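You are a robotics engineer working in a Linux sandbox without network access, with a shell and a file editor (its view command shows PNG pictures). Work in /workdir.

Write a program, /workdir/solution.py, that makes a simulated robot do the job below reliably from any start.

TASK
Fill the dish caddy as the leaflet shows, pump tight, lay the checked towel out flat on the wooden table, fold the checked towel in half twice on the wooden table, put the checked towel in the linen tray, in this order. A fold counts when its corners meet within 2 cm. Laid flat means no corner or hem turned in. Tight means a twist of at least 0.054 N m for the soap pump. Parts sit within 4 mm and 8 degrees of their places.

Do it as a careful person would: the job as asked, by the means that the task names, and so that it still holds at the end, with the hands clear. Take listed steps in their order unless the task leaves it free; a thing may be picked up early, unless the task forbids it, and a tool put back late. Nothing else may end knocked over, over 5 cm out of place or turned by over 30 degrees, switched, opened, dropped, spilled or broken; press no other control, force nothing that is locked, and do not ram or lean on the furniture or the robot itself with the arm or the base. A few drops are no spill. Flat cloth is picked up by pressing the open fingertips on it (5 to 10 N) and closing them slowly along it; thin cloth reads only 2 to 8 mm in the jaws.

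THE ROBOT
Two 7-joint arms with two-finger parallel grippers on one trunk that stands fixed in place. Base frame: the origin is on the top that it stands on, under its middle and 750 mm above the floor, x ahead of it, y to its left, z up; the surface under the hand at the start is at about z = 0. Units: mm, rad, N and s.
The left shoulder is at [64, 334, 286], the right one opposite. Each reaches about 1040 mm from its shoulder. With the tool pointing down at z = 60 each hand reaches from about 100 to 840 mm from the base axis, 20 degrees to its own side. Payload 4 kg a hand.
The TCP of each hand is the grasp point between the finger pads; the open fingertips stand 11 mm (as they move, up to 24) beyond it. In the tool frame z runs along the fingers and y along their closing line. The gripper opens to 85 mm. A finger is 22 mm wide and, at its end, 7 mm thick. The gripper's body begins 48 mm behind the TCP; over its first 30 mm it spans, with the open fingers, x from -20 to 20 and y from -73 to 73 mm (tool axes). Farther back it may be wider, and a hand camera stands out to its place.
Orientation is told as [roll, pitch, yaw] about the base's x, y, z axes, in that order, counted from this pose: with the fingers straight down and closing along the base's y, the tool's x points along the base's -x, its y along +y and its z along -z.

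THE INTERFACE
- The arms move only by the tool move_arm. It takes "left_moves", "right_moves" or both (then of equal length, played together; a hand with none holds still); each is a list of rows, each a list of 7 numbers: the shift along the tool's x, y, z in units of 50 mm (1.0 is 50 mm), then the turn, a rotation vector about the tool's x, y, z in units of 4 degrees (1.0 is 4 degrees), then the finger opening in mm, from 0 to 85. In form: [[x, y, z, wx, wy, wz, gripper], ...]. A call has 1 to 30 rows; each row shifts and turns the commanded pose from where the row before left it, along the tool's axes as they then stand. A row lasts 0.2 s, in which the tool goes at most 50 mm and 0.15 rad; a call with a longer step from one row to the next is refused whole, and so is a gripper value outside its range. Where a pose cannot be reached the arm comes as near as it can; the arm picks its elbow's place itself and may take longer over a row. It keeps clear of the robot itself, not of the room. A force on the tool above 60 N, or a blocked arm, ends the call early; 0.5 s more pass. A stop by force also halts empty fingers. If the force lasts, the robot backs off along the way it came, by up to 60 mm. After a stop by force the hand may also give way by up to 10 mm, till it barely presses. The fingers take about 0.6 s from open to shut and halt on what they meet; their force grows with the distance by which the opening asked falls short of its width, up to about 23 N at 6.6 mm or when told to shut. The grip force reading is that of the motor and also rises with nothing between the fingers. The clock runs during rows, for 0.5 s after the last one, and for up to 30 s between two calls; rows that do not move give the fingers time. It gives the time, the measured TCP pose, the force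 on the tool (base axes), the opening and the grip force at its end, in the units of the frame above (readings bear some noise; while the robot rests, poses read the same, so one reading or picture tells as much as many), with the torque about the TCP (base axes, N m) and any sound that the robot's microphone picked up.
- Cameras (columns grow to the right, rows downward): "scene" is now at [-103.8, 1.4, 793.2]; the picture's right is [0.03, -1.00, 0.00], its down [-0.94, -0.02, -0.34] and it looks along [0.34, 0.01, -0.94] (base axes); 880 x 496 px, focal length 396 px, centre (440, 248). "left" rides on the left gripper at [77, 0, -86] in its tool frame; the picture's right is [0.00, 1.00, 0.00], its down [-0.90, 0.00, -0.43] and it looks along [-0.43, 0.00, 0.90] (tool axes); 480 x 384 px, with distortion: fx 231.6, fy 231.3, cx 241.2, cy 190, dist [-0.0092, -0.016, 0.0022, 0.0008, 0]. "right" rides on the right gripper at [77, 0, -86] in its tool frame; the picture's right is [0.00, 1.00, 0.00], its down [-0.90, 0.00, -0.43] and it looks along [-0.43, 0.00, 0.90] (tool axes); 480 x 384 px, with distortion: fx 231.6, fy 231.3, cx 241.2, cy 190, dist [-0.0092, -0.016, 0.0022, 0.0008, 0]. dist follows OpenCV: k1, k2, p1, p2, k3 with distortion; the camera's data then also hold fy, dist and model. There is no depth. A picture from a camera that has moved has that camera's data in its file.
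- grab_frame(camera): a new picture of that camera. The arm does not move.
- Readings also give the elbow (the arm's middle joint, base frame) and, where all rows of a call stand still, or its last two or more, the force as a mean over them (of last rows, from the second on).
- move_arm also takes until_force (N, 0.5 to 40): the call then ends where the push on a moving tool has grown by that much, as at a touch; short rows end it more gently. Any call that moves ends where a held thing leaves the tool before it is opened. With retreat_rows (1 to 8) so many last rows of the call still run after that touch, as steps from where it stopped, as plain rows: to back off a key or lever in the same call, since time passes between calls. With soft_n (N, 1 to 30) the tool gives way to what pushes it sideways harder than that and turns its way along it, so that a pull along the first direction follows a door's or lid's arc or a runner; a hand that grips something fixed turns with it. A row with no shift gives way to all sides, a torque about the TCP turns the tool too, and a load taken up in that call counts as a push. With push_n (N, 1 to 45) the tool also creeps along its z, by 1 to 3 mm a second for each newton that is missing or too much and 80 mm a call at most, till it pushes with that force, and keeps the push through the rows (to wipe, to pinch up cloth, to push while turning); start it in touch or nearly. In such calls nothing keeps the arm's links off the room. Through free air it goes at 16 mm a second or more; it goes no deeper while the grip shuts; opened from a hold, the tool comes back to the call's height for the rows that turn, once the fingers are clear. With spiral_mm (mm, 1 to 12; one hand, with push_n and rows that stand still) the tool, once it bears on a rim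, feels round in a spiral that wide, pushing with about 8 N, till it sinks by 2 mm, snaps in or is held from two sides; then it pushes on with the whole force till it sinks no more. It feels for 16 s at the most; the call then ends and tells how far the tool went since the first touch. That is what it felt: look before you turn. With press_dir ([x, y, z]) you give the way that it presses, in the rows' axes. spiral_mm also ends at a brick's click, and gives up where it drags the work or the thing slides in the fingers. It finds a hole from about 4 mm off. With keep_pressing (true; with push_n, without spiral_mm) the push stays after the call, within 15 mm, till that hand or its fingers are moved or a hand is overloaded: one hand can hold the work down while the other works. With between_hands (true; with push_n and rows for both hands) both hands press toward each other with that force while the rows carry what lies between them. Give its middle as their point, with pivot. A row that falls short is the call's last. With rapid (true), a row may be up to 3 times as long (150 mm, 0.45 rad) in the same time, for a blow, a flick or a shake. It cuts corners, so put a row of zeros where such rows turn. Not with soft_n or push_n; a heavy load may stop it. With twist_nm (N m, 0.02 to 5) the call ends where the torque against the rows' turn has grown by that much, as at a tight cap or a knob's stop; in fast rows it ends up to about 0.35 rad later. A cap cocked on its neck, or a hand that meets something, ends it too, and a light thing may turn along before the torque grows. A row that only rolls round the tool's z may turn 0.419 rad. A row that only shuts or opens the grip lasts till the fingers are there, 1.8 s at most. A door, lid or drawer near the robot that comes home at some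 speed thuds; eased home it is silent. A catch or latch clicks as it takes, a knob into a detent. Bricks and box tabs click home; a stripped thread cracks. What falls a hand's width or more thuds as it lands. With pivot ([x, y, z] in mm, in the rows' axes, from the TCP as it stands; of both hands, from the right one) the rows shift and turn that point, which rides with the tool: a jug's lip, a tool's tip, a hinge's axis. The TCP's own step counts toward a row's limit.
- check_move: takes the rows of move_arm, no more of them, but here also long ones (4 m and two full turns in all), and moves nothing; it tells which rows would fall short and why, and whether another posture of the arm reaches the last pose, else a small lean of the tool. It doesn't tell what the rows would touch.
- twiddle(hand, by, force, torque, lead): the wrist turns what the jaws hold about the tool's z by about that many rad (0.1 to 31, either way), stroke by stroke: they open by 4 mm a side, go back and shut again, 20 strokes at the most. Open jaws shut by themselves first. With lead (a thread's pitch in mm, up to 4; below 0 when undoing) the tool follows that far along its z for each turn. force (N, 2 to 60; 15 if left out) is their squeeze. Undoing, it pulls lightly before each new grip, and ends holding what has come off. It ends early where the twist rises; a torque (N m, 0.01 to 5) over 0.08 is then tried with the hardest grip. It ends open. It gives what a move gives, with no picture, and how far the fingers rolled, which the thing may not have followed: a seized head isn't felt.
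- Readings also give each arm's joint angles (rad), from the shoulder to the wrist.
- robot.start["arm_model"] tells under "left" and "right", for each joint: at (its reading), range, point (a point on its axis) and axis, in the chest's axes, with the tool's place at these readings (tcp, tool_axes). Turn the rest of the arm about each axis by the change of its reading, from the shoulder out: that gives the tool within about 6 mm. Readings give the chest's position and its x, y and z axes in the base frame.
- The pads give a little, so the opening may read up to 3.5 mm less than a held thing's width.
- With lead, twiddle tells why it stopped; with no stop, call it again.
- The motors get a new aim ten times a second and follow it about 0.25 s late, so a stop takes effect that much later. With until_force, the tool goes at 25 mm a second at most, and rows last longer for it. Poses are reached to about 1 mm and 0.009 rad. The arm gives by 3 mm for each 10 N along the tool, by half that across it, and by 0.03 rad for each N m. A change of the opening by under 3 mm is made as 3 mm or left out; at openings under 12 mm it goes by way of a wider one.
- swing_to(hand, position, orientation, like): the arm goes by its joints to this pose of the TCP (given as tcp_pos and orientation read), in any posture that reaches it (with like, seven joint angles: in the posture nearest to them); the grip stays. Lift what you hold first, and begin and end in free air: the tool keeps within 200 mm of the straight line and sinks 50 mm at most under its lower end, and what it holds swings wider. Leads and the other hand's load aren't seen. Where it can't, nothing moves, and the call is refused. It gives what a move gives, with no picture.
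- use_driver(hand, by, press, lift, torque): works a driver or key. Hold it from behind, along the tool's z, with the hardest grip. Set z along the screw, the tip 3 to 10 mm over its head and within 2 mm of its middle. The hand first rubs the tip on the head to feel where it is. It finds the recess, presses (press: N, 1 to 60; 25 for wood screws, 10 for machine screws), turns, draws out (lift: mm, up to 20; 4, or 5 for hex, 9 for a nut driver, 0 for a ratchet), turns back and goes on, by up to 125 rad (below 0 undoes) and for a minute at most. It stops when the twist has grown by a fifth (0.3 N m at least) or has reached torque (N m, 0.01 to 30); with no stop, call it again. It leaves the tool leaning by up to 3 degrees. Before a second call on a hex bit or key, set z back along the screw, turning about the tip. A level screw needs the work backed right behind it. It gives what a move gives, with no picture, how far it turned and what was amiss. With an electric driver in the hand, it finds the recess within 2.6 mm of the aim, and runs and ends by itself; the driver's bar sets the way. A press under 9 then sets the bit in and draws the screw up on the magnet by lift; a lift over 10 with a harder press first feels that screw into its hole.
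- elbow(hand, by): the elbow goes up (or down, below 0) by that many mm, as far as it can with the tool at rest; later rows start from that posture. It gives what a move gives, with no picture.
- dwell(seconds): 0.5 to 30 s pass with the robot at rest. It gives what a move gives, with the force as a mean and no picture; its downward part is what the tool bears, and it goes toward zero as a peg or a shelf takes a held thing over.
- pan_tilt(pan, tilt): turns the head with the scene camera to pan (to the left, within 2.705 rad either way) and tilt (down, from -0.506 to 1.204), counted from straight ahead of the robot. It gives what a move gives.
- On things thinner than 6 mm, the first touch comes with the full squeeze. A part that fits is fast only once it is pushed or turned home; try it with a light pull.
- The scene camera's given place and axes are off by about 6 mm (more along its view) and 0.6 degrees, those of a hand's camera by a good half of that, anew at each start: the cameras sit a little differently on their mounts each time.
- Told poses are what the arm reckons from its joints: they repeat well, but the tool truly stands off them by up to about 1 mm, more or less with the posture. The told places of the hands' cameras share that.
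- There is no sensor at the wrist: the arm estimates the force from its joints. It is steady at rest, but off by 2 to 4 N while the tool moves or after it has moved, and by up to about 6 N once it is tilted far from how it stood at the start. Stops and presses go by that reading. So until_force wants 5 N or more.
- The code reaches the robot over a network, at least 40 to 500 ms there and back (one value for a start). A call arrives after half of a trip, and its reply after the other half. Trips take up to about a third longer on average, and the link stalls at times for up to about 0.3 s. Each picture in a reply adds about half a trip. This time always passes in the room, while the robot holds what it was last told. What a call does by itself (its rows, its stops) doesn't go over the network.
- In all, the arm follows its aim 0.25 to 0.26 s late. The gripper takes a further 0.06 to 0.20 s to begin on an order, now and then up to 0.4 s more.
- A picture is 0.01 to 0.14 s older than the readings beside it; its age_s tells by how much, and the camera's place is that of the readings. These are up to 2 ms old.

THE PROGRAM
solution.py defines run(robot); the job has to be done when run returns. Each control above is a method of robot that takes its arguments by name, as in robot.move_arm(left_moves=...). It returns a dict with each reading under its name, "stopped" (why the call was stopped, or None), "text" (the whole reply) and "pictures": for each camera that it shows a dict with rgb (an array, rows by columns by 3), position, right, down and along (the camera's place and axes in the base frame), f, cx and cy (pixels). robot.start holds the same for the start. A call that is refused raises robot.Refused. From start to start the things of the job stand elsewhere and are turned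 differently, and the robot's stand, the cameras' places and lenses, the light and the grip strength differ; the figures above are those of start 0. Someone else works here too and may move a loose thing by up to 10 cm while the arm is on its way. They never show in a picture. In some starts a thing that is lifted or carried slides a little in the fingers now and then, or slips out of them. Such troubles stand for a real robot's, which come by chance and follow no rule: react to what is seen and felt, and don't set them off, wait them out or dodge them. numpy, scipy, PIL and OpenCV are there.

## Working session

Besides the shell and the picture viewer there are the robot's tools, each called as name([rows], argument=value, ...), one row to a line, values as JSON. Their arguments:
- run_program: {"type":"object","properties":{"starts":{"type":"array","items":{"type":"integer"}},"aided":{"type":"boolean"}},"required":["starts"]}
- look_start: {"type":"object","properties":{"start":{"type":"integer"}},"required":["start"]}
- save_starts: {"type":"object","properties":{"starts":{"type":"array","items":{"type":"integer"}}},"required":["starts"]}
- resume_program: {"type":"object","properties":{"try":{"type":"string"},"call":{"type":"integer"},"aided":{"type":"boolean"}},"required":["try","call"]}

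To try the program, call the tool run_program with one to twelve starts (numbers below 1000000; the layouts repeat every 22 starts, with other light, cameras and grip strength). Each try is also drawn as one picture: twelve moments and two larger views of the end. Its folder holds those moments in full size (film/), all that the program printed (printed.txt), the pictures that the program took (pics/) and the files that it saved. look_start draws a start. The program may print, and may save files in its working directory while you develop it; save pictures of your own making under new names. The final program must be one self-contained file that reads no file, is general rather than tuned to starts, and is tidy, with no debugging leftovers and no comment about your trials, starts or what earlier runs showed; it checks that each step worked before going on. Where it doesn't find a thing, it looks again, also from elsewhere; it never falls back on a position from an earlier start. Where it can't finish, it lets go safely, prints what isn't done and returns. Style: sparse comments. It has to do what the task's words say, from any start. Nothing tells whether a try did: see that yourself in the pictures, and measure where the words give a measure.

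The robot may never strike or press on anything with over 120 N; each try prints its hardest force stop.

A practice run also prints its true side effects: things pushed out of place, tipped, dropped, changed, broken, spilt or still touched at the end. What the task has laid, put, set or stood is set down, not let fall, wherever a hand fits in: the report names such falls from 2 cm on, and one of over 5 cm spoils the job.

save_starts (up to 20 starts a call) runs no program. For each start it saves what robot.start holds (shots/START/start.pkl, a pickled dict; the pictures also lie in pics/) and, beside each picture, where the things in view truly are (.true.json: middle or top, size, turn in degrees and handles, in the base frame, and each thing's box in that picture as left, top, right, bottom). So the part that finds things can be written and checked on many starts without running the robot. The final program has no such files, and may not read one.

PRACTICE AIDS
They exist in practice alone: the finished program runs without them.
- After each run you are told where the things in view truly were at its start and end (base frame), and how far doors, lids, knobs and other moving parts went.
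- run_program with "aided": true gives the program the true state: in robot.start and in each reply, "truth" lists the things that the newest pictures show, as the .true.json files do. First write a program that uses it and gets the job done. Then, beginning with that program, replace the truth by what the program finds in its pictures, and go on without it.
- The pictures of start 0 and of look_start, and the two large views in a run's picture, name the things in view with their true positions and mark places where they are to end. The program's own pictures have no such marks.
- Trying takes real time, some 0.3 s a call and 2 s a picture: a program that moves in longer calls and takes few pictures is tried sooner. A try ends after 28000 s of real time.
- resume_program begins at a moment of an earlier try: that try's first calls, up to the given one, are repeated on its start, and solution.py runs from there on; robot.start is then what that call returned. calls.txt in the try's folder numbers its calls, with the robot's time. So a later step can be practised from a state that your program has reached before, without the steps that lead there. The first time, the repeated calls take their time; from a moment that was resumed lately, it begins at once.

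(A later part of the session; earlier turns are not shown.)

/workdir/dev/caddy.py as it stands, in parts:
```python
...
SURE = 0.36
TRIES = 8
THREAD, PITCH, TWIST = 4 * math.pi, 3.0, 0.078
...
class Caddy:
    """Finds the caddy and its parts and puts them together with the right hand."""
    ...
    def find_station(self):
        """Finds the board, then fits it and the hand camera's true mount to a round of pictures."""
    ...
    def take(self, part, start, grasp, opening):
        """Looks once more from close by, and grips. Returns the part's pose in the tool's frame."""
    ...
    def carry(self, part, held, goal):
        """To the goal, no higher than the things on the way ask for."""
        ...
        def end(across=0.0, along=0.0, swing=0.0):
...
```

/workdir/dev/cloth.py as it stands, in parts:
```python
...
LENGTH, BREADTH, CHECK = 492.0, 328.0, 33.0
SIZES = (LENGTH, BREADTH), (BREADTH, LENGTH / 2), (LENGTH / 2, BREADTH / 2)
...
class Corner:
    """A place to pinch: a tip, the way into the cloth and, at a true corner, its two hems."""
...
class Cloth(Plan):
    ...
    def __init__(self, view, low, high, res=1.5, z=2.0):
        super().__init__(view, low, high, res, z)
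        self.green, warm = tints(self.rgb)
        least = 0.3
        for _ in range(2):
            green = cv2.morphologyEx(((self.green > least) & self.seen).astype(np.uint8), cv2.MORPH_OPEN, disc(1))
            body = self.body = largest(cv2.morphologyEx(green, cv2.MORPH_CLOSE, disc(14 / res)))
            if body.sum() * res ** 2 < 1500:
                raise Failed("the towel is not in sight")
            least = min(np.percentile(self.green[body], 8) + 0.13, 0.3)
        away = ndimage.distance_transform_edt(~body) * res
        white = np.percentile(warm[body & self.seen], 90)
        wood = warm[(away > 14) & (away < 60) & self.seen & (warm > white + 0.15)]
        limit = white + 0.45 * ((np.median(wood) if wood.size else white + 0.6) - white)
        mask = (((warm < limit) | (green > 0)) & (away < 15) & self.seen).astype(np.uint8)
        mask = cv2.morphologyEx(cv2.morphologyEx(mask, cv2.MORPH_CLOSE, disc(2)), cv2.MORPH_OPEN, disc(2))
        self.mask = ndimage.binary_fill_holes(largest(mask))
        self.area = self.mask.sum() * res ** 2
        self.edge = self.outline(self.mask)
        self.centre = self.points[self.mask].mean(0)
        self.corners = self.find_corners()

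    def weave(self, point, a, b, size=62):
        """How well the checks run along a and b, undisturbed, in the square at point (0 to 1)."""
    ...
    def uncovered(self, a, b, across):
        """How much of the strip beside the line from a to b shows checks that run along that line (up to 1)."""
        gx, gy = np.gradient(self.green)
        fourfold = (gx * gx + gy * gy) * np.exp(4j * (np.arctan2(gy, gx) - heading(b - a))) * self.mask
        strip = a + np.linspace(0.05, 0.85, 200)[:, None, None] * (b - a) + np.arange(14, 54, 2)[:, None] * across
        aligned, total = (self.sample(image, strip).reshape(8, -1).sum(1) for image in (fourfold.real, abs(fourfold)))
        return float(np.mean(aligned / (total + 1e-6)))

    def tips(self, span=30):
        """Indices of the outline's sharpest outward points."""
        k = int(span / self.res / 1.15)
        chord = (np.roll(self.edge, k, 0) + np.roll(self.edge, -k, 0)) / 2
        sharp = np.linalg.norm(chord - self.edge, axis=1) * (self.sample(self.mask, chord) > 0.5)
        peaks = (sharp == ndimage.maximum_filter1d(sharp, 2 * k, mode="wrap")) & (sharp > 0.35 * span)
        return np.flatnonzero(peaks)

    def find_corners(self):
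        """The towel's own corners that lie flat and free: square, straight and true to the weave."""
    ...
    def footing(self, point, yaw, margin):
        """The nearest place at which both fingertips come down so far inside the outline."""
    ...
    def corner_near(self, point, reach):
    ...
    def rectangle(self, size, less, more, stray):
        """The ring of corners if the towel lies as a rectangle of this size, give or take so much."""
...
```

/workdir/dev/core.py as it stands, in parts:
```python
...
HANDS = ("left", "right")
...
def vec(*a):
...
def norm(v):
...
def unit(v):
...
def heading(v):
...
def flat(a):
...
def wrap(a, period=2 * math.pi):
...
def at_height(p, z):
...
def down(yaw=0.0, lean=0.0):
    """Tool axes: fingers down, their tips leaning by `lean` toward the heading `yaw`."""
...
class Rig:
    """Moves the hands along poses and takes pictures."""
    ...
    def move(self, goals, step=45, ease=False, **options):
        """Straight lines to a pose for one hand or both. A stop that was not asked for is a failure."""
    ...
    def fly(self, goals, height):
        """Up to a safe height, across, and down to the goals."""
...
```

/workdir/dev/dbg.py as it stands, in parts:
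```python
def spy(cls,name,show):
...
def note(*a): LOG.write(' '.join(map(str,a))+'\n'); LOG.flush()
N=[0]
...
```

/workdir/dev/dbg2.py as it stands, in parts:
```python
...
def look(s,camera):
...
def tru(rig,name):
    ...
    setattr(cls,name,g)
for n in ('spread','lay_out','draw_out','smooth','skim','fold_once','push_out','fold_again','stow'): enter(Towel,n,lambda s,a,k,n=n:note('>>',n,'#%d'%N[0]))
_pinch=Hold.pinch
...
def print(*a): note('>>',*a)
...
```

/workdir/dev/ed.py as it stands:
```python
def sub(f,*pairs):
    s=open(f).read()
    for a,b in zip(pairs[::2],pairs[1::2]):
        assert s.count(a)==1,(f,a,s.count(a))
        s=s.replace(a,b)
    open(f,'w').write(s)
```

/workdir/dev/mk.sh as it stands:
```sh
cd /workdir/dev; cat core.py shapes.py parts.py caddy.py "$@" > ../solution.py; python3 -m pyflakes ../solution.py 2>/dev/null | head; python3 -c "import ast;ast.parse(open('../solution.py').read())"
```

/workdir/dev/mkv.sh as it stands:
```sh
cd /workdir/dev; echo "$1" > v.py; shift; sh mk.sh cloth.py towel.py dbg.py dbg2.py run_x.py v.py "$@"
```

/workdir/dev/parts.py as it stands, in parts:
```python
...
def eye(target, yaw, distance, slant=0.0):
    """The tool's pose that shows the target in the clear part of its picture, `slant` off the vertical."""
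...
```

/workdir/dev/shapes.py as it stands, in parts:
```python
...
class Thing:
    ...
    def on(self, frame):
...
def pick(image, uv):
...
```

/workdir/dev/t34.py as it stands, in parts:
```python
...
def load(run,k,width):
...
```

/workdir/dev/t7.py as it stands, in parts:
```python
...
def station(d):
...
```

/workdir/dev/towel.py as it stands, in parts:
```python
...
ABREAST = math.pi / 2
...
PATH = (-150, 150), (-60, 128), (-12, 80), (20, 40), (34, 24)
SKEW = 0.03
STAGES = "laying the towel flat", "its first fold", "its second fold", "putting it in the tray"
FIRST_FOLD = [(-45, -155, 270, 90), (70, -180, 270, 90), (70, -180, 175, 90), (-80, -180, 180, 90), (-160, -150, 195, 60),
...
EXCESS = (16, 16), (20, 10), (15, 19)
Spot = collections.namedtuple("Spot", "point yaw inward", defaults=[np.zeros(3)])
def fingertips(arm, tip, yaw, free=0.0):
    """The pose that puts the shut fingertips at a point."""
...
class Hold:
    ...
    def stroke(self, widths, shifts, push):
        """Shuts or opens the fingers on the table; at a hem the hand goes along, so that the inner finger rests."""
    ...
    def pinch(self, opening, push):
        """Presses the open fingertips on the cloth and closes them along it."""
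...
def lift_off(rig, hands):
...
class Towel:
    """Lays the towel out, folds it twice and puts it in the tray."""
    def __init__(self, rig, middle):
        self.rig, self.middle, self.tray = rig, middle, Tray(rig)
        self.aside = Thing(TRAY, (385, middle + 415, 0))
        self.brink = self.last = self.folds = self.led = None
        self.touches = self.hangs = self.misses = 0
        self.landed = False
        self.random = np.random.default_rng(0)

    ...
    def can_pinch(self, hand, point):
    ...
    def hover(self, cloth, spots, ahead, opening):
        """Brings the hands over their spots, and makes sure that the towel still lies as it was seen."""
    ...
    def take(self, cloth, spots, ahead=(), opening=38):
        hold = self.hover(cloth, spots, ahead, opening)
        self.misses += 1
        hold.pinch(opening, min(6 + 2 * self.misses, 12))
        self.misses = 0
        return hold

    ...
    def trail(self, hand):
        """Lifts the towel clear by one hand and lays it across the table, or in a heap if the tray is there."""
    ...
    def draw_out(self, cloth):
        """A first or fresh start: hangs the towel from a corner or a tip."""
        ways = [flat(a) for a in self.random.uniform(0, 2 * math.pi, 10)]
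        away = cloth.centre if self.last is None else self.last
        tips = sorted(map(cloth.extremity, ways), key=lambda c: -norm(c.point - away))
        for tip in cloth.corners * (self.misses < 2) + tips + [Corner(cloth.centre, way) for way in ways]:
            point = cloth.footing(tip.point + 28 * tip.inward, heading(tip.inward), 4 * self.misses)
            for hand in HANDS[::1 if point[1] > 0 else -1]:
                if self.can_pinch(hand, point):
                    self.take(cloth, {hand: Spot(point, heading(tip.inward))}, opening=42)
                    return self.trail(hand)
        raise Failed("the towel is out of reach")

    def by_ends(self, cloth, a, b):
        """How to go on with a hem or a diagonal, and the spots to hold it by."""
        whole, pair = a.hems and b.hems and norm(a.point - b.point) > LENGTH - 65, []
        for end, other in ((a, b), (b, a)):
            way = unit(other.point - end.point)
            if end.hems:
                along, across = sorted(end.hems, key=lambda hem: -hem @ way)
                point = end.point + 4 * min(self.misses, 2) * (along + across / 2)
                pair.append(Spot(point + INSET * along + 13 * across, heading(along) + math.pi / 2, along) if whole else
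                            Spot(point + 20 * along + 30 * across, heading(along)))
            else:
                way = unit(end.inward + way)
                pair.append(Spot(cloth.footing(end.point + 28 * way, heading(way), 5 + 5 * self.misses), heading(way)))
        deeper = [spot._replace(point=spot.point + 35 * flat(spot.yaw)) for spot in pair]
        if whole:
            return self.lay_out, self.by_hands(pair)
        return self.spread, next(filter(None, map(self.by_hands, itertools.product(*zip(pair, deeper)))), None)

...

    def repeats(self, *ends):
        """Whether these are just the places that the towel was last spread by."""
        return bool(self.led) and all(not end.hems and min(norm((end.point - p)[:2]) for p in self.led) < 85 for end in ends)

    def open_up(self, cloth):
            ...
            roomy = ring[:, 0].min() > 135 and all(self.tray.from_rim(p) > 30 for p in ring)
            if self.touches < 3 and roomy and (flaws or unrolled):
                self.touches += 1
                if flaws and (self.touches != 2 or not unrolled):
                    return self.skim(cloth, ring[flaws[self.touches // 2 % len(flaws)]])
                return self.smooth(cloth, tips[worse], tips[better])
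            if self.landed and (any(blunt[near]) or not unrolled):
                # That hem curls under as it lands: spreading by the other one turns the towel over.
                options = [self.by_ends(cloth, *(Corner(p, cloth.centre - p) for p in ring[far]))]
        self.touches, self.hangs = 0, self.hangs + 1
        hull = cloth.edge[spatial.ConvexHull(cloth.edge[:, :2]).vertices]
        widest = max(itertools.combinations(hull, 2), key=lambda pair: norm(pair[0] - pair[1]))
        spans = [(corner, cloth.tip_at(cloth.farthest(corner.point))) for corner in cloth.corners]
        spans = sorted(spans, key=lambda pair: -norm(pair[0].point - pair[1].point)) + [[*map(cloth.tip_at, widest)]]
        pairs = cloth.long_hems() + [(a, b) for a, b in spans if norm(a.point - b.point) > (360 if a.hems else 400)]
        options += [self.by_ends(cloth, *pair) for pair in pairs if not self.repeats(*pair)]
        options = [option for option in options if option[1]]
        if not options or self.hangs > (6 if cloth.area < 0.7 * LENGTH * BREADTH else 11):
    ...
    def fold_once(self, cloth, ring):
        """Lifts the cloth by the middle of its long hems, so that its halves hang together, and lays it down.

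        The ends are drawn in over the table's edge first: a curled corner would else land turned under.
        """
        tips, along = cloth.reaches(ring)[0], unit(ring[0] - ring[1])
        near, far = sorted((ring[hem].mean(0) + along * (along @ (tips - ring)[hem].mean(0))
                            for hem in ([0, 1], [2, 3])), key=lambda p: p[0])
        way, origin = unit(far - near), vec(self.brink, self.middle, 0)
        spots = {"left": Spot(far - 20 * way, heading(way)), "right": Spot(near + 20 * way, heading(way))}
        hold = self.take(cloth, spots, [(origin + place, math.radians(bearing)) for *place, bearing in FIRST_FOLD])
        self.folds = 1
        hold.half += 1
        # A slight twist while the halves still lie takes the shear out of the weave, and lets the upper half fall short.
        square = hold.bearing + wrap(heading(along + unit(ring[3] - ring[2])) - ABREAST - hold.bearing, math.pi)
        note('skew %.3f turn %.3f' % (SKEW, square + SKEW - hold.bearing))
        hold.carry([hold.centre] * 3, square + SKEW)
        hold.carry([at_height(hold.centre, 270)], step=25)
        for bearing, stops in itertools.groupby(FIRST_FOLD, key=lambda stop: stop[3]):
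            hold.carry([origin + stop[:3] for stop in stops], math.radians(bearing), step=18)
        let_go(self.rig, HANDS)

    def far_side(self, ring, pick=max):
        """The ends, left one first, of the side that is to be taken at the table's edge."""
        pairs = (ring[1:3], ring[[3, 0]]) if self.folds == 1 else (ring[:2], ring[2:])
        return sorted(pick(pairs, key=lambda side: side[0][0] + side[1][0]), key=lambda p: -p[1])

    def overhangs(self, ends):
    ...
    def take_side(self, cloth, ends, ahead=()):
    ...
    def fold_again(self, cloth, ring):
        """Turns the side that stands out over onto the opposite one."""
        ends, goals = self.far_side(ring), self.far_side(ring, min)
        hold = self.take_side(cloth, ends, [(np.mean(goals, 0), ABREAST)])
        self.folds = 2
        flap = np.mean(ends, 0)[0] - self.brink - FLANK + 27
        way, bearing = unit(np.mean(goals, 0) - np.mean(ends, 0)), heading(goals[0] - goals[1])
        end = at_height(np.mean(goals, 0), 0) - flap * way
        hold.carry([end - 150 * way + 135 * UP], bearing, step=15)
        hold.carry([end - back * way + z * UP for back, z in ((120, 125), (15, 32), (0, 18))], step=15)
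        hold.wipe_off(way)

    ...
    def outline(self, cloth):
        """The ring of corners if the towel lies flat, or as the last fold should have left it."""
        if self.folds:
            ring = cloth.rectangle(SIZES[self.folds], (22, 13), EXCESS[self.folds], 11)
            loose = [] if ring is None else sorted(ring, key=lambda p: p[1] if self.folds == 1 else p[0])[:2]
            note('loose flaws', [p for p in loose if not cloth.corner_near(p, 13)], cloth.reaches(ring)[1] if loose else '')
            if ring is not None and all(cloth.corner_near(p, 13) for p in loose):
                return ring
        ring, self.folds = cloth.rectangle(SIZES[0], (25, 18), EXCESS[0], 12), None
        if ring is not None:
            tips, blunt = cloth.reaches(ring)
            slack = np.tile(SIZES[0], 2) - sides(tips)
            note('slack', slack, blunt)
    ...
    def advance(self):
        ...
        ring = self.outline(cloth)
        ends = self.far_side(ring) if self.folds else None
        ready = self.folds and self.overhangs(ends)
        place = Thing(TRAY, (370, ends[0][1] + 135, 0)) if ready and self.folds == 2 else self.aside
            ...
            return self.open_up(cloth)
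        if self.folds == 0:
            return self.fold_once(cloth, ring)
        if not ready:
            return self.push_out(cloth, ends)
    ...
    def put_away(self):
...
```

```bash
cd /workdir/dev; cat > e_.py <<'E'
from ed import sub
sub('caddy.py','TRIES = 8','TRIES = 10')
sub('cloth.py','''        self.corners = self.find_corners()
''','''        gx, gy = np.gradient(self.green)
        self.fourfold = (gx * gx + gy * gy) * np.exp(4j * np.arctan2(gy, gx)) * self.mask
        self.corners = self.find_corners()
''','''        gx, gy = np.gradient(self.green)
        fourfold = (gx * gx + gy * gy) * np.exp(4j * (np.arctan2(gy, gx) - heading(b - a))) * self.mask
''','''        fourfold = self.fourfold * np.exp(-4j * heading(b - a))
''','''    def tips(self, span=30):''','''    def grain(self, point, yaw):
        """The run of the weave at a point that is nearest to yaw, or yaw itself where the cloth is crumpled."""
        near = self.fourfold[np.linalg.norm(self.points - point, axis=-1) < 28]
        return yaw + wrap(np.angle(near.sum()) / 4 - yaw, math.pi / 2) * (abs(near.sum()) > 0.4 * abs(near).sum())

    def tips(self, span=30):''')
sub('towel.py','SKEW = 0.03\n','SHEAR = 5.0\n',
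'''        self.brink = self.last = self.folds = self.led = None
        self.touches = self.hangs = self.misses = 0
''','''        self.brink = self.last = self.folds = self.led = self.spans = None
        self.touches = self.hangs = self.misses = self.ironed = 0
''',
'''        self.misses += 1
        hold.pinch(opening, min(6 + 2 * self.misses, 12))
''','''        self.misses, self.ironed = self.misses + 1, 0
        hold.pinch(opening, min(6 + 2 * self.misses, 12))
''',
'''        tips = sorted(map(cloth.extremity, ways), key=lambda c: -norm(c.point - away))
        for tip in cloth.corners * (self.misses < 2) + tips + [Corner(cloth.centre, way) for way in ways]:
            point = cloth.footing(tip.point + 28 * tip.inward, heading(tip.inward), 4 * self.misses)
            for hand in HANDS[::1 if point[1] > 0 else -1]:
                if self.can_pinch(hand, point):
                    self.take(cloth, {hand: Spot(point, heading(tip.inward))}, opening=42)
                    return self.trail(hand)
''','''        tips = sorted(cloth.corners * (self.misses < 2) + [*map(cloth.extremity, ways)],
                      key=lambda c: -norm(c.point - away) - (200 if self.last is None else 40) * bool(c.hems))
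        for tip in tips + [Corner(cloth.centre, way) for way in ways]:
            yaw = cloth.grain(tip.point + 28 * tip.inward, heading(tip.inward))
            point = cloth.footing(tip.point + 28 * tip.inward, yaw, 4 + 4 * self.misses)
            for hand in HANDS[::1 if point[1] > 0 else -1]:
                if self.can_pinch(hand, point):
                    self.take(cloth, {hand: Spot(point, yaw)}, opening=42)
                    return self.trail(hand)
''',
'''    def by_ends(self, cloth, a, b):''','''    def by_ends(self, cloth, a, b, flip=False):''',
'''a.hems and b.hems and norm(a.point - b.point) > LENGTH - 65, []''','''a.hems and b.hems and norm(a.point - b.point) > LENGTH - 65 and not flip, []''',
'''                pair.append(Spot(cloth.footing(end.point + 28 * way, heading(way), 5 + 5 * self.misses), heading(way)))
''','''                yaw = cloth.grain(end.point + 28 * way, heading(way))
                pair.append(Spot(cloth.footing(end.point + 28 * way, yaw, 5 + 5 * self.misses), yaw))
''',
'''    def repeats(self, *ends):''','''    def iron(self, cloth, spots):
        """Strokes outward over corners and presses their tips, which lays curled ones down; then draws them on."""
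        rig, hold = self.rig, self.hover(cloth, spots, (), 0)

        def pose(hand, back, height):
            tip = at_height(spots[hand].point - back * flat(spots[hand].yaw), 2 ** (self.folds + 1) + height)
            p, R = fingertips(rig.arm[hand], tip, hold.twist[hand] + hold.bearing)
            return p + 11 * R[:, 0] * np.clip(10 * R[2, 0], -1, 1), R

        for back, height, step in ((45, 12, 25), (28, 5, 8), (5, 2, 6)):
            rig.move({hand: pose(hand, back, height) for hand in spots}, step=step)
        hold.stroke([0] * 6, [0] * 6, 7)
        if any(spot.inward.any() for spot in spots.values()):
            hold.stroke([0] * 6, [0.25, 0.5, 0.75, 1, 1, 1], 7)
        lift_off(rig, spots)

    def shear(self, ring):
        """By how much the far hem should move to the left: a slight shear lets the upper half of the first fold fall short."""
        near, far = sorted((ring[:2], ring[2:]), key=lambda hem: hem[:, 0].sum())
        along = unit(ring[0] - ring[1] + ring[3] - ring[2])
        return SHEAR - (far - near).mean(0) @ along * np.sign(along[1])

    def iron_corners(self, cloth, ring):
        """Irons the towel's own corners; on the flat towel, a pull along a diagonal also squares the weave."""
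        def spot(i, pull=0.0):
            way = unit(unit(ring[i] - ring[i - 1]) + unit(ring[i] - ring[(i + 1) % 4]))
            return Spot(ring[i], heading(way), pull * unit(ring[i] - ring[i - 2]))

        self.ironed += 1
        if self.folds == 0:
            pairs = [sorted(pair, key=lambda i: -ring[i, 1]) for pair in ((0, 2), (1, 3))]
            pulls = [max(self.shear(ring) * np.sign(ring[a, 0] - ring[b, 0]), 0) for a, b in pairs]
            for pull, pair in sorted(zip(pulls, pairs))[self.ironed > 1:]:
                note('pull %.1f' % pull)
                self.iron(cloth, {hand: spot(i, (0.42 * pull + 1) * (pull > 2)) for hand, i in zip(HANDS, pair)})
        else:
            loose = sorted(np.argsort(ring[:, 1])[:2], key=lambda i: ring[i, 0])
            self.iron(cloth, {hand: spot(i) for hand, i in zip(HANDS[::-1], loose[:3 - self.folds])})

    def repeats(self, *ends):''',
'''                options = [self.by_ends(cloth, *(Corner(p, cloth.centre - p) for p in ring[far]))]
''','''                hems = [(unit(ring[i - 1] - ring[i]), unit(ring[(i + 1) % 4] - ring[i])) for i in far]
                options = [self.by_ends(cloth, *(Corner(tips[i], sum(h), h) for i, h in zip(far, hems)), flip=True)]
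''',
'''        self.folds = 1
        hold.half += 1
        # A slight twist while the halves still lie takes the shear out of the weave, and lets the upper half fall short.
        square = hold.bearing + wrap(heading(along + unit(ring[3] - ring[2])) - ABREAST - hold.bearing, math.pi)
        note('skew %.3f turn %.3f' % (SKEW, square + SKEW - hold.bearing))
        hold.carry([hold.centre] * 3, square + SKEW)
''','''        self.folds, self.spans = 1, [BREADTH] * 2
        hold.half += 1
''',
'''    def far_side(self, ring, pick=max):
        """The ends, left one first, of the side that is to be taken at the table's edge."""
        pairs = (ring[1:3], ring[[3, 0]]) if self.folds == 1 else (ring[:2], ring[2:])
        return sorted(pick(pairs, key=lambda side: side[0][0] + side[1][0]), key=lambda p: -p[1])
''','''    def near_and_far(self, ring):
        """The ends, left one first, of the near side and of the far one, which is placed by the near one once it droops."""
        pairs = (ring[1:3], ring[[3, 0]]) if self.folds == 1 else (ring[:2], ring[2:])
        near, far = (side[np.argsort(-side[:, 1])] for side in sorted(pairs, key=lambda side: side[:, 0].sum()))
        if far[:, 0].max() < self.brink + 5:
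            self.spans = np.linalg.norm(far - near, axis=1)
        return near, [a + span * unit(b - a) for a, b, span in zip(near, far, self.spans)]
''',
'''        ends, goals = self.far_side(ring), self.far_side(ring, min)
        hold = self.take_side(cloth, ends, [(np.mean(goals, 0), ABREAST)])
        self.folds = 2
''','''        goals, ends = self.near_and_far(ring)
        hold = self.take_side(cloth, ends, [(np.mean(goals, 0), ABREAST)])
        self.folds, self.spans, self.ironed = 2, [BREADTH / 2] * 2, 0
''',
'''            ring = cloth.rectangle(SIZES[self.folds], (22, 13), EXCESS[self.folds], 11)
''','''            droop = 18 * (cloth.edge[:, 0].max() > self.brink + 5)
            ring = cloth.rectangle(SIZES[self.folds], np.roll((16 + droop, 16), self.folds - 1), EXCESS[self.folds], 11)
''',
'''            if ring is not None and all(cloth.corner_near(p, 13) for p in loose):''',
'''            if ring is not None and (not self.ironed or all(cloth.corner_near(p, 13) for p in loose)):''',
'''        ends = self.far_side(ring) if self.folds else None
''','''        ends = self.near_and_far(ring)[1] if self.folds else None
''',
'''        if self.folds == 0:
            return self.fold_once(cloth, ring)
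''','''        if not self.ironed or (self.folds == 0 and self.ironed < 3 and abs(self.shear(ring)) > 4):
            return self.iron_corners(cloth, ring)
        if self.folds == 0:
            return self.fold_once(cloth, ring)
''')
sub('dbg.py',"'smooth','skim',","'smooth','skim','iron_corners',")
E
python3 e_.py; grep -n "far_side\|SKEW" towel.py; cat t23.py mock.py
```

```text
from mock import *
import mock,time,glob,re
def go(run,k,**st):
    t0=time.time(); L=open(glob.glob(f'/workdir/runs/{run}*/log.txt')[0]).read().split('\n'); S=[l for l in L if l.startswith('scene')]
    rig=Rig(Mock([picfile(run,k)[9:]])); t=Towel(rig,5 if run.endswith('t11') else -45); t.brink=566; t.tray.home=Thing(TRAY,(382,102,0)); t.__dict__.update(st)
    if S: rig.offset['scene']=vec(*map(float,re.findall(r'-?\d+\.\d*',S[0])[:6]))
    note('---',run,k)
    try: t.advance()
    except Failed as e: note('FAILED',e)
for a in sys.argv[1:]:
    run,ks,*st=a.split(':')
    for k in ks.split(','): go(run,int(k),**eval('dict(%s)'%''.join(st)))

from util import *
import math,os
os.chdir('/workdir/out')
exec(open('/workdir/solution.py').read())
class Mock:
    class Refused(Exception): pass
    def __init__(s,pics,start=0):
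        s.start=pickle.load(open(f'/workdir/shots/{start}/start.pkl','rb')); s.now=dict(s.start); s.pics=pics; s.i=0
        s.arm={h:Arm(s.start['arm_model'][h],np.array(s.start['chest position'])) for h in HANDS}
        s.now['stopped']=None; s.now['text']=''
    def reply(s): s.now=dict(s.now); return s.now
    def grab_frame(s,camera):
        r={}; r['pictures']={camera:pic('/workdir/'+s.pics[min(s.i,len(s.pics)-1)])}; s.i+=1; return r
    def put(s,h,p,R,q):
        s.now[h+'_tcp_pos']=p.round(1).tolist(); s.now[h+'_orientation']=Rotation.from_matrix(R@POINTING_DOWN).as_euler('xyz').tolist(); s.now[h+'_joint angles']=q.tolist()
        s.now[h+'_elbow']=s.arm[h].forward(q)[2][3].tolist()
    def move_arm(s,**k):
        s.now=dict(s.now)
        for h in HANDS:
            if h+'_moves' in k:
                p=np.array(s.now[h+'_tcp_pos']);R=Rotation.from_euler('xyz',s.now[h+'_orientation']).as_matrix()@POINTING_DOWN;q=np.array(s.now[h+'_joint angles']);w=9
                for r in k[h+'_moves']:
                    assert norm(r[:3])<=1.001 and norm(r[3:6])*math.radians(4)<=.1501 and 0<=r[6]<=85,r
                    p=p+R@np.array(r[:3])*50;R=R@rot(np.array(r[3:6])*math.radians(4)); q,miss=s.arm[h].follow(q,p,R); w=min(w,s.arm[h].margin(q),9 if miss<3 else -1)
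                if w<-.02: note('   tight',h,p,round(w,2),q)
                s.put(h,p,R,q); s.now[h+'_width']=max(r[6],2.3)
        s.now['t']+=.5+.2*len(k.get('left_moves') or k['right_moves']); return s.now
    def swing_to(s,hand,position,orientation,like):
        note('   swing',hand); s.put(hand,np.array(position),Rotation.from_euler('xyz',orientation).as_matrix()@POINTING_DOWN,np.array(like)); return s.reply()
    def elbow(s,hand,by): return s.reply()
    def pan_tilt(s,**k): return s.reply()
    def dwell(s,**k): return s.reply()Traceback (most recent call last):
  File "/workdir/dev/e_.py", line 138, in <module>
    sub('dbg.py',"'smooth','skim',","'smooth','skim','iron_corners',")
    ~~~^^^^^^^^^^^^^^^^^^^^^^^^^^^^^^^^^^^^^^^^^^^^^^^^^^^^^^^^^^^^^^^
  File "/workdir/dev/ed.py", line 4, in sub
    assert s.count(a)==1,(f,a,s.count(a))
           ^^^^^^^^^^^^^
AssertionError: ('dbg.py', "'smooth','skim',", 0)
```

```bash
cd /workdir/dev; sed -i "s/'smooth','skim',/'smooth','skim','iron_corners',/" dbg2.py; cat > mkmix.sh <<'E'
# sh mkmix.sh LIMIT caddy_starts...
cd /workdir/dev; L=$1; shift
python3 - "$L" "$@" > run_mix.py <<'P'
import sys,pickle
K=[pickle.load(open(f'/workdir/shots/{s}/start.pkl','rb'))['right_tcp_pos'] for s in sys.argv[2:]]
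print(f'LIMIT={sys.argv[1]}; WITH_CADDY={[list(map(float,k)) for k in K]}')
print(open('run_mix0.py').read())
P
sh mk.sh cloth.py towel.py main.py dbg.py dbg2.py run_mix.py
E
cat > run_mix0.py <<'E'
class Out(Exception): pass
_adv=Towel.advance
def adv(s):
    if s.rig.now['t']>LIMIT: raise Out()
    return _adv(s)
Towel.advance=adv
def closeup(s,p,tag):
    try:
        for yaw,sl in ((0.8,0.1),):
            s.rig.fly({'right':eye(at_height(p,8),yaw,170,sl)},120); s.rig.look('right'); t=tru(s.rig,'checked towel'); note('CLOSE',tag,'#%d'%N[0],t and t['own_corners'])
    except Failed as e: note('CLOSE failed',e)
spy(Towel,'iron_corners',lambda s,a,k,r:s.folds==2 and closeup(s,min(a[1],key=lambda p:p[0]+p[1]),'fold2'))
spy(Caddy,'fill',lambda s,a,k,r:note('CADDY done #%d t%.0f'%(N[0],s.rig.now['t'])))
_run=run
def run(robot):
    try:
        if any(norm(vec(*k)-robot.start['right_tcp_pos'])<.5 for k in WITH_CADDY): return _run(robot)
        rig=Rig(robot); rig.fly({'left':(vec(420,330,300),down(-1.57))},300)
        caddy=Caddy(rig); caddy.find_station()
        towel=Towel(rig,caddy.station.p[1]+515)
        try: towel.put_away(); print('DONE')
        except Failed as why: print('FAILED',why)
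    except Out: print('FAILED time')
E
sh mkmix.sh 880 31 35 37 21; head -1 run_mix.py; python3 t23.py 101_start1:324 101_start15:454 101_start17:611,350:touches=3,landed=True 101_start1:343:folds=1,spans=[330,330] 101_start15:488,501:folds=1,ironed=1,spans=[336,335] 101_start2:472:folds=2,spans=[164,164] 101_start2:488,504; cut -c1-200 ../out/log.txt
```

```text
LIMIT=880; WITH_CADDY=[[419.9, -614.0, 270.3], [207.0, -781.5, 258.6], [374.8, -516.3, 314.2], [449.4, -506.7, 319.5]]
--- 101_start1 324
   swing left
  #4 t8 swing_to {'hand': 'left'} l[460. 425. 330.] F[0. 0. 0.] w85.0/0.3  
see #5 t8 a0.98 [[213, -274], [534, -285], [541, 198], [208, 203]]
rect (492.0, 328.0) [-13.   -4.6  -7.2   3.6] stray 4.1
slack [10.   6.3  5.4 -2.6] [False False False False]
>> iron_corners #5
pull 0.0
chk #8
moved? 0.000
pull 17.2
chk #17
moved? 0.000
--- 101_start15 454
   swing left
  #27 t8 swing_to {'hand': 'left'} l[460. 425. 330.] F[0. 0. 0.] w85.0/0.3  
see #28 t8 a1.02 [[229, -299], [560, -286], [547, 207], [217, 194]]
rect (492.0, 328.0) [-5.4  8.5  0.9  0.8] stray 5.3
slack [-3.6 -4.4 -0.8 -2.7] [False False False False]
>> iron_corners #28
pull 0.0
chk #31
moved? 0.000
pull 1.8
chk #40
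moved? 0.000
--- 101_start17 611
   swing left
  #49 t8 swing_to {'hand': 'left'} l[460. 425. 330.] F[0. 0. 0.] w85.0/0.3  
see #50 t8 a0.99 [[222, -287], [543, -291], [544, 195], [221, 201]]
rect (492.0, 328.0) [-4.7  0.1 -6.8 -4.1] stray 7.3
slack [-2.   9.5  8.5  3.2] [False False False False]
>> iron_corners #50
pull 0.0
chk #53
moved? 0.000
pull 12.1
chk #62
moved? 0.000
--- 101_start17 350
   swing left
  #72 t8 swing_to {'hand': 'left'} l[460. 425. 330.] F[0. 0. 0.] w85.0/0.3  
see #73 t8 a1.02 [[226, -292], [557, -277], [547, 203]]
rect (492.0, 328.0) [ 5.4  4.1 -6.4  2.3] stray 4.9
slack [ 12.4  -5.6   5.3 -11.9] [ True False False False]
rect (492.0, 328.0) [ 5.4  4.1 -6.4  2.3] stray 4.9
tips [[202.0, 188.0], [225.0, -291.0], [559.0, -281.0], [542.0, 205.0]] [ True False False False] [-12.4   5.6  -5.3  11.9]
>> spread #73
chk #76
moved? 0.000
pinch #80 l[513. 185.] y-87 w2.3/0.3 r[ 528. -263.] y93 w2.3/0.0
stretched 551
see #85 t30 a1.02 [[226, -292], [557, -277], [547, 203]]
see #87 t31 a1.02 [[226, -292], [557, -277], [547, 203]]
see #89 t32 a1.02 [[226, -292], [557, -277], [547, 203]]
see #91 t34 a1.02 [[226, -292], [557, -277], [547, 203]]
see #93 t35 a1.02 [[226, -292], [557, -277], [547, 203]]
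see #95 t35 a1.02 [[226, -292], [557, -277], [547, 203]]
--- 101_start1 343
   swing left
  #103 t8 swing_to {'hand': 'left'} l[460. 425. 330.] F[0. 0. 0.] w85.0/0.3  
see #104 t8 a0.50 [[201, -87], [538, -79], [521, 161], [192, 156]]
rect (328.0, 246.0) [ 4.8 -3.5  5.4 -4.3] stray 2.5
loose flaws [] [False False False False]
>> iron_corners #104
chk #107
moved? 0.000
--- 101_start15 488
   swing left
  #116 t8 swing_to {'hand': 'left'} l[460. 425. 330.] F[0. 0. 0.] w85.0/0.3  
see #117 t8 a0.51 [[253, -111], [587, -122], [591, 126], [259, 134]]
rect (328.0, 246.0) [ 9.2 -2.6 -2.7 -3.1] stray 4.8
loose flaws [] [False False False False]
>> fold_again #117
chk #120
moved? 0.000
FAILED the table's edge was not felt
--- 101_start15 501
   swing left
  #128 t8 swing_to {'hand': 'left'} l[460. 425. 330.] F[0. 0. 0.] w85.0/0.3  
see #129 t8 a0.50 [[257, -108], [586, -122], [584, 123], [263, 137]]
rect (328.0, 246.0) [  6.1  -2.  -13.1  -1.9] stray 3.5
loose flaws [] [False False False False]
>> push_out #129
chk #133
moved? 0.000
--- 101_start2 472
   swing left
  #141 t8 swing_to {'hand': 'left'} l[460. 425. 330.] F[0. 0. 0.] w85.0/0.3  
see #142 t8 a0.27 [[438, -116], [429, 134], [261, 130]]
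in tray [118.  491.3   2. ] [4.5 8.5]
rect (246.0, 164.0) [ 4.7 10.3  2.4  8.8] stray 3.3
loose flaws [array([ 264.5, -119.8,    2. ])] [False False False False]
>> iron_corners #142
chk #145
moved? 0.000
CLOSE fold2 #155 None
--- 101_start2 488
   swing left
  #159 t8 swing_to {'hand': 'left'} l[460. 425. 330.] F[0. 0. 0.] w85.0/0.3  
see #160 t8 a0.23 [[242, -48], [425, -75]]
>> draw_out #160
chk #163
moved? 0.000
pinch #167 r[394. -58.] y106 w2.3/0.0
--- 101_start2 504
   swing left
  #177 t8 swing_to {'hand': 'left'} l[460. 425. 330.] F[0. 0. 0.] w85.0/0.3  
see #178 t8 a0.23 [[233, -52], [414, -77]]
>> draw_out #178
chk #181
moved? 0.000
pinch #185 r[388. -60.] y98 w2.3/0.0
```

run_program(starts=[22,23,24,25,26,27,29,30,31,35,37,21], aided=true)

```text
start 22: the simulator could not run this start; take another

start 23: the program ran to its end; ended at 885 s after 407 calls; force stops 0; side effects: towel tray was pushed out of place; picture: runs/102_start23/film.png
truly, at the start (base frame, mm): drip cup middle [511.0, -626.0, 23.0], turned 0.0 degrees; palm brush middle [338.0, -488.0, 41.0], turned -78.0 degrees; dish sponge middle [444.0, -470.0, 34.0], turned -78.0 degrees; soap flask middle [536.0, -430.0, 53.0], turned 66.0 degrees; soap pump middle [405.0, -580.0, 20.0], turned 25.0 degrees; checked towel middle [367.0, -182.0, 20.0], its own corners [[379.0, -284.0, 1.0], [458.0, -228.0, 6.0], [250.0, -95.0, 1.0], [249.0, -77.0, 16.0]], 22% lying open; wooden table top [165.0, -230.0, 0.0], turned -90.0 degrees; towel tray top [357.0, 117.0, 4.0], turned 93.0 degrees; linen tray middle [357.0, 117.0, 14.0], turned 93.0 degrees; caddy board middle [365.0, -560.0, 35.0], turned 90.0 degrees; dish caddy middle [260.0, -560.0, 22.0],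 turned 90.0 degrees
truly, at the end (base frame, mm): palm brush middle [338.0, -488.0, 41.0], turned -78.0 degrees; dish sponge middle [444.0, -470.0, 34.0], turned -78.0 degrees; soap flask middle [536.0, -430.0, 53.0], turned 66.0 degrees; checked towel middle [383.0, -32.0, 1.0], its own corners [[539.0, 218.0, 4.0], [221.0, 194.0, 1.0], [226.0, -279.0, 1.0], [556.0, -271.0, 6.0]], 99% lying open; wooden table top [165.0, -230.0, 0.0], turned -90.0 degrees; towel tray top [384.0, 371.0, 4.0], turned 90.0 degrees; linen tray middle [384.0, 371.0, 14.0], turned 90.0 degrees; pepper mill middle [-175.0, 370.0, 90.0], turned 90.0 degrees

start 24: the program ran to its end; ended at 649 s after 271 calls; force stops 0; side effects: none; picture: runs/102_start24/film.png
truly, at the start (base frame, mm): drip cup middle [481.0, -675.0, 22.0], turned 130.0 degrees; palm brush middle [542.0, -522.0, 38.0], turned -52.0 degrees; dish sponge middle [404.0, -658.0, 34.0], turned 11.0 degrees; soap flask middle [412.0, -566.0, 57.0], turned -147.0 degrees; soap pump middle [464.0, -457.0, 20.0], turned 8.0 degrees; checked towel middle [348.0, -212.0, 19.0], its own corners [[358.0, -307.0, 1.0], [424.0, -245.0, 3.0], [250.0, -109.0, 1.0], [285.0, -129.0, 4.0]], 21% lying open; wooden table top [165.0, -230.0, 0.0], turned -90.0 degrees; towel tray top [385.0, 113.0, 4.0], turned 93.0 degrees; caddy leaflet middle [-40.0, -647.0, 133.0], turned 97.0 degrees; dish caddy middle [260.0, -560.0, 22.0], turned 90.0 degrees; linen tray middle [385.0, 113.0, 14.0], turned 93.0 degrees; caddy board middle [365.0, -560.0, 35.0], turned 90.0 degrees
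truly, at the end (base frame, mm): drip cup middle [481.0, -675.0, 22.0], turned 130.0 degrees; palm brush middle [542.0, -522.0, 38.0], turned -52.0 degrees; dish sponge middle [404.0, -658.0, 34.0], turned 11.0 degrees; soap flask middle [412.0, -566.0, 57.0], turned -147.0 degrees; soap pump middle [464.0, -457.0, 20.0], turned 8.0 degrees; checked towel middle [387.0, 108.0, 8.0], its own corners [[507.0, 43.0, 11.0], [516.0, 39.0, 6.0], [519.0, 37.0, 8.0], [505.0, 32.0, 8.0]], 27% lying open; wooden table top [165.0, -230.0, 0.0], turned -90.0 degrees; towel tray top [384.0, 112.0, 4.0], turned 93.0 degrees; caddy board middle [365.0, -560.0, 35.0], turned 90.0 degrees; dish caddy middle [260.0, -560.0, 22.0], turned 90.0 degrees

start 25: the program ran to its end; ended at 741 s after 342 calls; force stops 0; side effects: none; picture: runs/102_start25/film.png
truly, at the start (base frame, mm): drip cup middle [533.0, -581.0, 21.0], turned 169.0 degrees; palm brush middle [490.0, -471.0, 41.0], turned 161.0 degrees; dish sponge middle [383.0, -666.0, 34.0], turned -89.0 degrees; soap flask middle [347.0, -552.0, 57.0], turned -79.0 degrees; soap pump middle [364.0, -459.0, 20.0], turned -35.0 degrees; checked towel middle [300.0, -263.0, 20.0], its own corners [[348.0, -368.0, 1.0], [397.0, -267.0, 5.0], [168.0, -212.0, 1.0], [266.0, -254.0, 15.0]], 23% lying open; wooden table top [165.0, -230.0, 0.0], turned -90.0 degrees; towel tray top [306.0, 130.0, 4.0], turned 64.0 degrees; caddy board middle [365.0, -560.0, 35.0], turned 90.0 degrees; dish caddy middle [260.0, -560.0, 22.0], turned 90.0 degrees; linen tray middle [306.0, 130.0, 14.0], turned 64.0 degrees; caddy leaflet middle [38.0, -662.0, 133.0], turned 101.0 degrees
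truly, at the end (base frame, mm): drip cup middle [533.0, -581.0, 21.0], turned 169.0 degrees; palm brush middle [490.0, -471.0, 41.0], turned 161.0 degrees; dish sponge middle [383.0, -666.0, 34.0], turned -89.0 degrees; soap flask middle [347.0, -552.0, 57.0], turned -79.0 degrees; soap pump middle [364.0, -459.0, 20.0], turned -35.0 degrees; checked towel middle [304.0, 124.0, 8.0], its own corners [[379.0, -6.0, 6.0], [371.0, -3.0, 9.0], [386.0, 12.0, 11.0], [377.0, -5.0, 5.0]], 27% lying open; wooden table top [165.0, -230.0, 0.0], turned -90.0 degrees; towel tray top [305.0, 130.0, 4.0], turned 64.0 degrees; caddy board middle [365.0, -560.0, 35.0], turned 90.0 degrees; dish caddy middle [260.0, -560.0, 22.0], turned 90.0 degrees; linen tray middle [305.0, 130.0, 14.0], turned 64.0 degrees

start 26: the program ran to its end; ended at 903 s after 395 calls; force stops 0; side effects: towel tray was pushed out of place; picture: runs/102_start26/film.png
truly, at the start (base frame, mm): drip cup middle [473.0, -667.0, 23.0], turned -98.0 degrees; palm brush middle [511.0, -437.0, 38.0], turned -94.0 degrees; dish sponge middle [387.0, -635.0, 34.0], turned 90.0 degrees; soap flask middle [444.0, -581.0, 57.0], turned 99.0 degrees; soap pump middle [446.0, -488.0, 20.0], turned -50.0 degrees; checked towel middle [265.0, -244.0, 20.0], its own corners [[305.0, -334.0, 1.0], [362.0, -233.0, 1.0], [162.0, -178.0, 1.0], [111.0, -226.0, 2.0]], 25% lying open; wooden table top [165.0, -230.0, 0.0], turned -90.0 degrees; towel tray top [298.0, 77.0, 4.0], turned 98.0 degrees; caddy board middle [365.0, -560.0, 35.0], turned 90.0 degrees; dish caddy middle [260.0, -560.0, 22.0], turned 90.0 degrees; linen tray middle [298.0, 77.0, 14.0], turned 98.0 degrees
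truly, at the end (base frame, mm): palm brush middle [511.0, -437.0, 38.0], turned -94.0 degrees; soap flask middle [444.0, -581.0, 57.0], turned 99.0 degrees; soap pump middle [446.0, -488.0, 20.0], turned -50.0 degrees; checked towel middle [384.0, -46.0, 1.0], its own corners [[539.0, 205.0, 4.0], [214.0, 196.0, 1.0], [228.0, -300.0, 1.0], [553.0, -286.0, 1.0]], 99% lying open; wooden table top [165.0, -230.0, 0.0], turned -90.0 degrees; towel tray top [385.0, 371.0, 4.0], turned 90.0 degrees; linen tray middle [385.0, 371.0, 14.0], turned 90.0 degrees; caddy board middle [365.0, -560.0, 35.0], turned 90.0 degrees; dish caddy middle [260.0, -560.0, 22.0], turned 90.0 degrees

start 27: the program ran to its end; ended at 898 s after 415 calls; force stops 0; side effects: towel tray was pushed out of place; picture: runs/102_start27/film.png
truly, at the start (base frame, mm): drip cup middle [518.0, -598.0, 23.0], turned 10.0 degrees; palm brush middle [374.0, -434.0, 38.0], turned -81.0 degrees; dish sponge middle [348.0, -629.0, 34.0], turned 154.0 degrees; soap flask middle [357.0, -543.0, 57.0], turned -165.0 degrees; soap pump middle [491.0, -421.0, 9.0], turned 72.0 degrees; checked towel middle [288.0, -255.0, 18.0], its own corners [[342.0, -347.0, 1.0], [378.0, -260.0, 1.0], [159.0, -184.0, 1.0], [141.0, -191.0, 1.0]], 23% lying open; wooden table top [165.0, -230.0, 0.0], turned -90.0 degrees; towel tray top [348.0, 69.0, 4.0], turned 97.0 degrees; caddy board middle [365.0, -560.0, 35.0], turned 90.0 degrees; dish caddy middle [260.0, -560.0, 22.0], turned 90.0 degrees; linen tray middle [348.0, 69.0, 14.0], turned 97.0 degrees
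truly, at the end (base frame, mm): palm brush middle [374.0, -434.0, 38.0], turned -81.0 degrees; soap pump middle [491.0, -421.0, 9.0], turned 72.0 degrees; checked towel middle [344.0, -86.0, 1.0], its own corners [[199.0, 174.0, 1.0], [532.0, 144.0, 4.0], [481.0, -347.0, 1.0], [151.0, -315.0, 3.0]], 99% lying open; wooden table top [165.0, -230.0, 0.0], turned -90.0 degrees; towel tray top [384.0, 371.0, 4.0], turned 90.0 degrees; dish caddy middle [260.0, -560.0, 22.0], turned 90.0 degrees; linen tray middle [384.0, 371.0, 14.0], turned 90.0 degrees; caddy board middle [365.0, -560.0, 35.0], turned 90.0 degrees; caddy leaflet middle [-6.0, -654.0, 133.0], turned 96.0 degrees

start 29: the program ran to its end; ended at 914 s after 337 calls; force stops 0; side effects: towel tray was pushed out of place; picture: runs/102_start29/film.png
truly, at the start (base frame, mm): drip cup middle [481.0, -604.0, 23.0], turned 128.0 degrees; palm brush middle [471.0, -479.0, 41.0], turned 126.0 degrees; dish sponge middle [387.0, -635.0, 34.0], turned 90.0 degrees; soap flask middle [395.0, -549.0, 57.0], turned 123.0 degrees; soap pump middle [361.0, -460.0, 28.0], turned 107.0 degrees; checked towel middle [275.0, -228.0, 19.0], its own corners [[319.0, -322.0, 1.0], [369.0, -229.0, 22.0], [141.0, -181.0, 1.0], [156.0, -148.0, 20.0]], 22% lying open; wooden table top [165.0, -230.0, 0.0], turned -90.0 degrees; towel tray top [317.0, 117.0, 4.0], turned 115.0 degrees; caddy board middle [365.0, -560.0, 35.0], turned 90.0 degrees; dish caddy middle [260.0, -560.0, 22.0], turned 90.0 degrees; linen tray middle [317.0, 117.0, 14.0], turned 115.0 degrees
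truly, at the end (base frame, mm): drip cup middle [481.0, -604.0, 23.0], turned 128.0 degrees; palm brush middle [471.0, -479.0, 41.0], turned 126.0 degrees; dish sponge middle [387.0, -635.0, 34.0], turned 90.0 degrees; soap flask middle [395.0, -549.0, 57.0], turned 123.0 degrees; soap pump middle [361.0, -460.0, 28.0], turned 107.0 degrees; checked towel middle [371.0, 259.0, 8.0], its own corners [[494.0, 195.0, 10.0], [489.0, 176.0, 5.0], [494.0, 175.0, 6.0], [487.0, 180.0, 8.0]], 27% lying open; wooden table top [165.0, -230.0, 0.0], turned -90.0 degrees; towel tray top [369.0, 258.0, 4.0], turned 90.0 degrees; linen tray middle [369.0, 258.0, 14.0], turned 90.0 degrees

start 30: the simulator could not run this start; take another

start 31: the program ran to its end; ended at 747 s after 303 calls; force stops 0; side effects: none; picture: runs/102_start31/film.png
truly, at the start (base frame, mm): drip cup middle [457.0, -679.0, 21.0], turned -73.0 degrees; palm brush middle [504.0, -451.0, 41.0], turned 153.0 degrees; dish sponge middle [375.0, -708.0, 14.0], turned 100.0 degrees; soap flask middle [503.0, -529.0, 57.0], turned 130.0 degrees; soap pump middle [424.0, -543.0, 20.0], turned 141.0 degrees; checked towel middle [378.0, -246.0, 20.0], its own corners [[416.0, -331.0, 1.0], [472.0, -251.0, 10.0], [243.0, -187.0, 1.0], [254.0, -187.0, 5.0]], 22% lying open; wooden table top [165.0, -230.0, 0.0], turned -90.0 degrees; towel tray top [318.0, 59.0, 4.0], turned 84.0 degrees; caddy board middle [365.0, -560.0, 35.0], turned 90.0 degrees; dish caddy middle [260.0, -560.0, 22.0], turned 90.0 degrees; linen tray middle [318.0, 59.0, 14.0], turned 84.0 degrees; caddy leaflet middle [57.0, -681.0, 133.0], turned 84.0 degrees
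truly, at the end (base frame, mm): drip cup middle [259.0, -623.0, 29.0], turned -71.0 degrees; palm brush middle [260.0, -624.0, 51.0], turned 152.0 degrees; dish sponge middle [302.0, -738.0, 14.0], turned -84.0 degrees; soap flask middle [503.0, -529.0, 57.0], turned 130.0 degrees; soap pump middle [423.0, -543.0, 20.0], turned 141.0 degrees; checked towel middle [378.0, -246.0, 20.0], its own corners [[416.0, -331.0, 1.0], [472.0, -251.0, 10.0], [243.0, -187.0, 1.0], [254.0, -187.0, 5.0]], 22% lying open; wooden table top [165.0, -230.0, 0.0], turned -90.0 degrees; towel tray top [318.0, 59.0, 4.0], turned 84.0 degrees; dish caddy middle [260.0, -560.0, 22.0], turned 90.0 degrees; caddy board middle [365.0, -560.0, 35.0], turned 90.0 degrees; caddy leaflet middle [57.0, -681.0, 133.0], turned 84.0 degrees; linen tray middle [318.0, 59.0, 14.0], turned 84.0 degrees

start 35: the simulator could not run this start; take another

start 37: the program ran to its end; ended at 900 s after 459 calls; force stops 0; side effects: towel tray was pushed out of place; picture: runs/102_start37/film.png
truly, at the start (base frame, mm): drip cup middle [518.0, -596.0, 23.0], turned 108.0 degrees; palm brush middle [436.0, -539.0, 41.0], turned 14.0 degrees; dish sponge middle [391.0, -649.0, 34.0], turned 178.0 degrees; soap flask middle [365.0, -551.0, 57.0], turned -175.0 degrees; soap pump middle [335.0, -460.0, 18.0], turned 132.0 degrees; checked towel middle [337.0, -186.0, 17.0], its own corners [[368.0, -277.0, 1.0], [423.0, -202.0, 9.0], [205.0, -114.0, 3.0], [258.0, -71.0, 39.0]], 24% lying open; wooden table top [165.0, -230.0, 0.0], turned -90.0 degrees; towel tray top [342.0, 159.0, 4.0], turned 89.0 degrees; caddy board middle [365.0, -560.0, 35.0], turned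 90.0 degrees; dish caddy middle [260.0, -560.0, 22.0], turned 90.0 degrees; linen tray middle [342.0, 159.0, 14.0], turned 89.0 degrees
truly, at the end (base frame, mm): dish sponge middle [257.0, -564.0, 40.0], turned 91.0 degrees; soap flask middle [258.0, -491.0, 63.0], turned 178.0 degrees; soap pump middle [266.0, -491.0, 90.0], turned 90.0 degrees; checked towel middle [386.0, -52.0, 1.0], its own corners [[551.0, 192.0, 1.0], [222.0, 192.0, 1.0], [221.0, -302.0, 2.0], [551.0, -292.0, 1.0]], 97% lying open; wooden table top [165.0, -230.0, 0.0], turned -90.0 degrees; towel tray top [386.0, 370.0, 4.0], turned 90.0 degrees; linen tray middle [386.0, 370.0, 14.0], turned 90.0 degrees; caddy board middle [365.0, -560.0, 35.0], turned 90.0 degrees; dish caddy middle [259.0, -559.0, 22.0], turned 91.0 degrees; salt mill middle [-190.0, 300.0, 90.0], turned 90.0 degrees; pepper mill middle [-175.0, 370.0, 90.0], turned 90.0 degrees

start 21: the program ran to its end; ended at 395 s after 209 calls; force stops 8, the hardest at 81 N; side effects: none; picture: runs/102_start21/film.png
truly, at the start (base frame, mm): drip cup middle [497.0, -633.0, 23.0], turned 174.0 degrees; palm brush middle [517.0, -540.0, 41.0], turned -125.0 degrees; dish sponge middle [383.0, -712.0, 14.0], turned 96.0 degrees; soap flask middle [365.0, -545.0, 57.0], turned 155.0 degrees; soap pump middle [506.0, -460.0, 18.0], turned 61.0 degrees; checked towel middle [370.0, -204.0, 19.0], its own corners [[418.0, -291.0, 1.0], [470.0, -203.0, 16.0], [243.0, -159.0, 1.0], [325.0, -187.0, 23.0]], 23% lying open; wooden table top [165.0, -230.0, 0.0], turned -90.0 degrees; towel tray top [308.0, 145.0, 4.0], turned 73.0 degrees; caddy board middle [365.0, -560.0, 35.0], turned 90.0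 degrees; dish caddy middle [260.0, -560.0, 22.0], turned 90.0 degrees; linen tray middle [308.0, 145.0, 14.0], turned 73.0 degrees
truly, at the end (base frame, mm): drip cup middle [259.0, -625.0, 29.0], turned 175.0 degrees; palm brush middle [260.0, -626.0, 51.0], turned -124.0 degrees; dish sponge middle [383.0, -712.0, 14.0], turned 96.0 degrees; soap flask middle [364.0, -550.0, 57.0], turned 167.0 degrees; soap pump middle [506.0, -461.0, 18.0], turned 62.0 degrees; checked towel middle [370.0, -204.0, 19.0], its own corners [[418.0, -291.0, 1.0], [470.0, -203.0, 16.0], [243.0, -159.0, 1.0], [325.0, -187.0, 23.0]], 23% lying open; wooden table top [165.0, -230.0, 0.0], turned -90.0 degrees; towel tray top [308.0, 145.0, 4.0], turned 73.0 degrees; caddy board middle [365.0, -560.0, 35.0], turned 90.0 degrees; dish caddy middle [260.0, -561.0, 22.0], turned 90.0 degrees; caddy leaflet middle [62.0, -686.0, 133.0], turned 88.0 degrees; linen tray middle [308.0, 145.0, 14.0], turned 73.0 degrees
```

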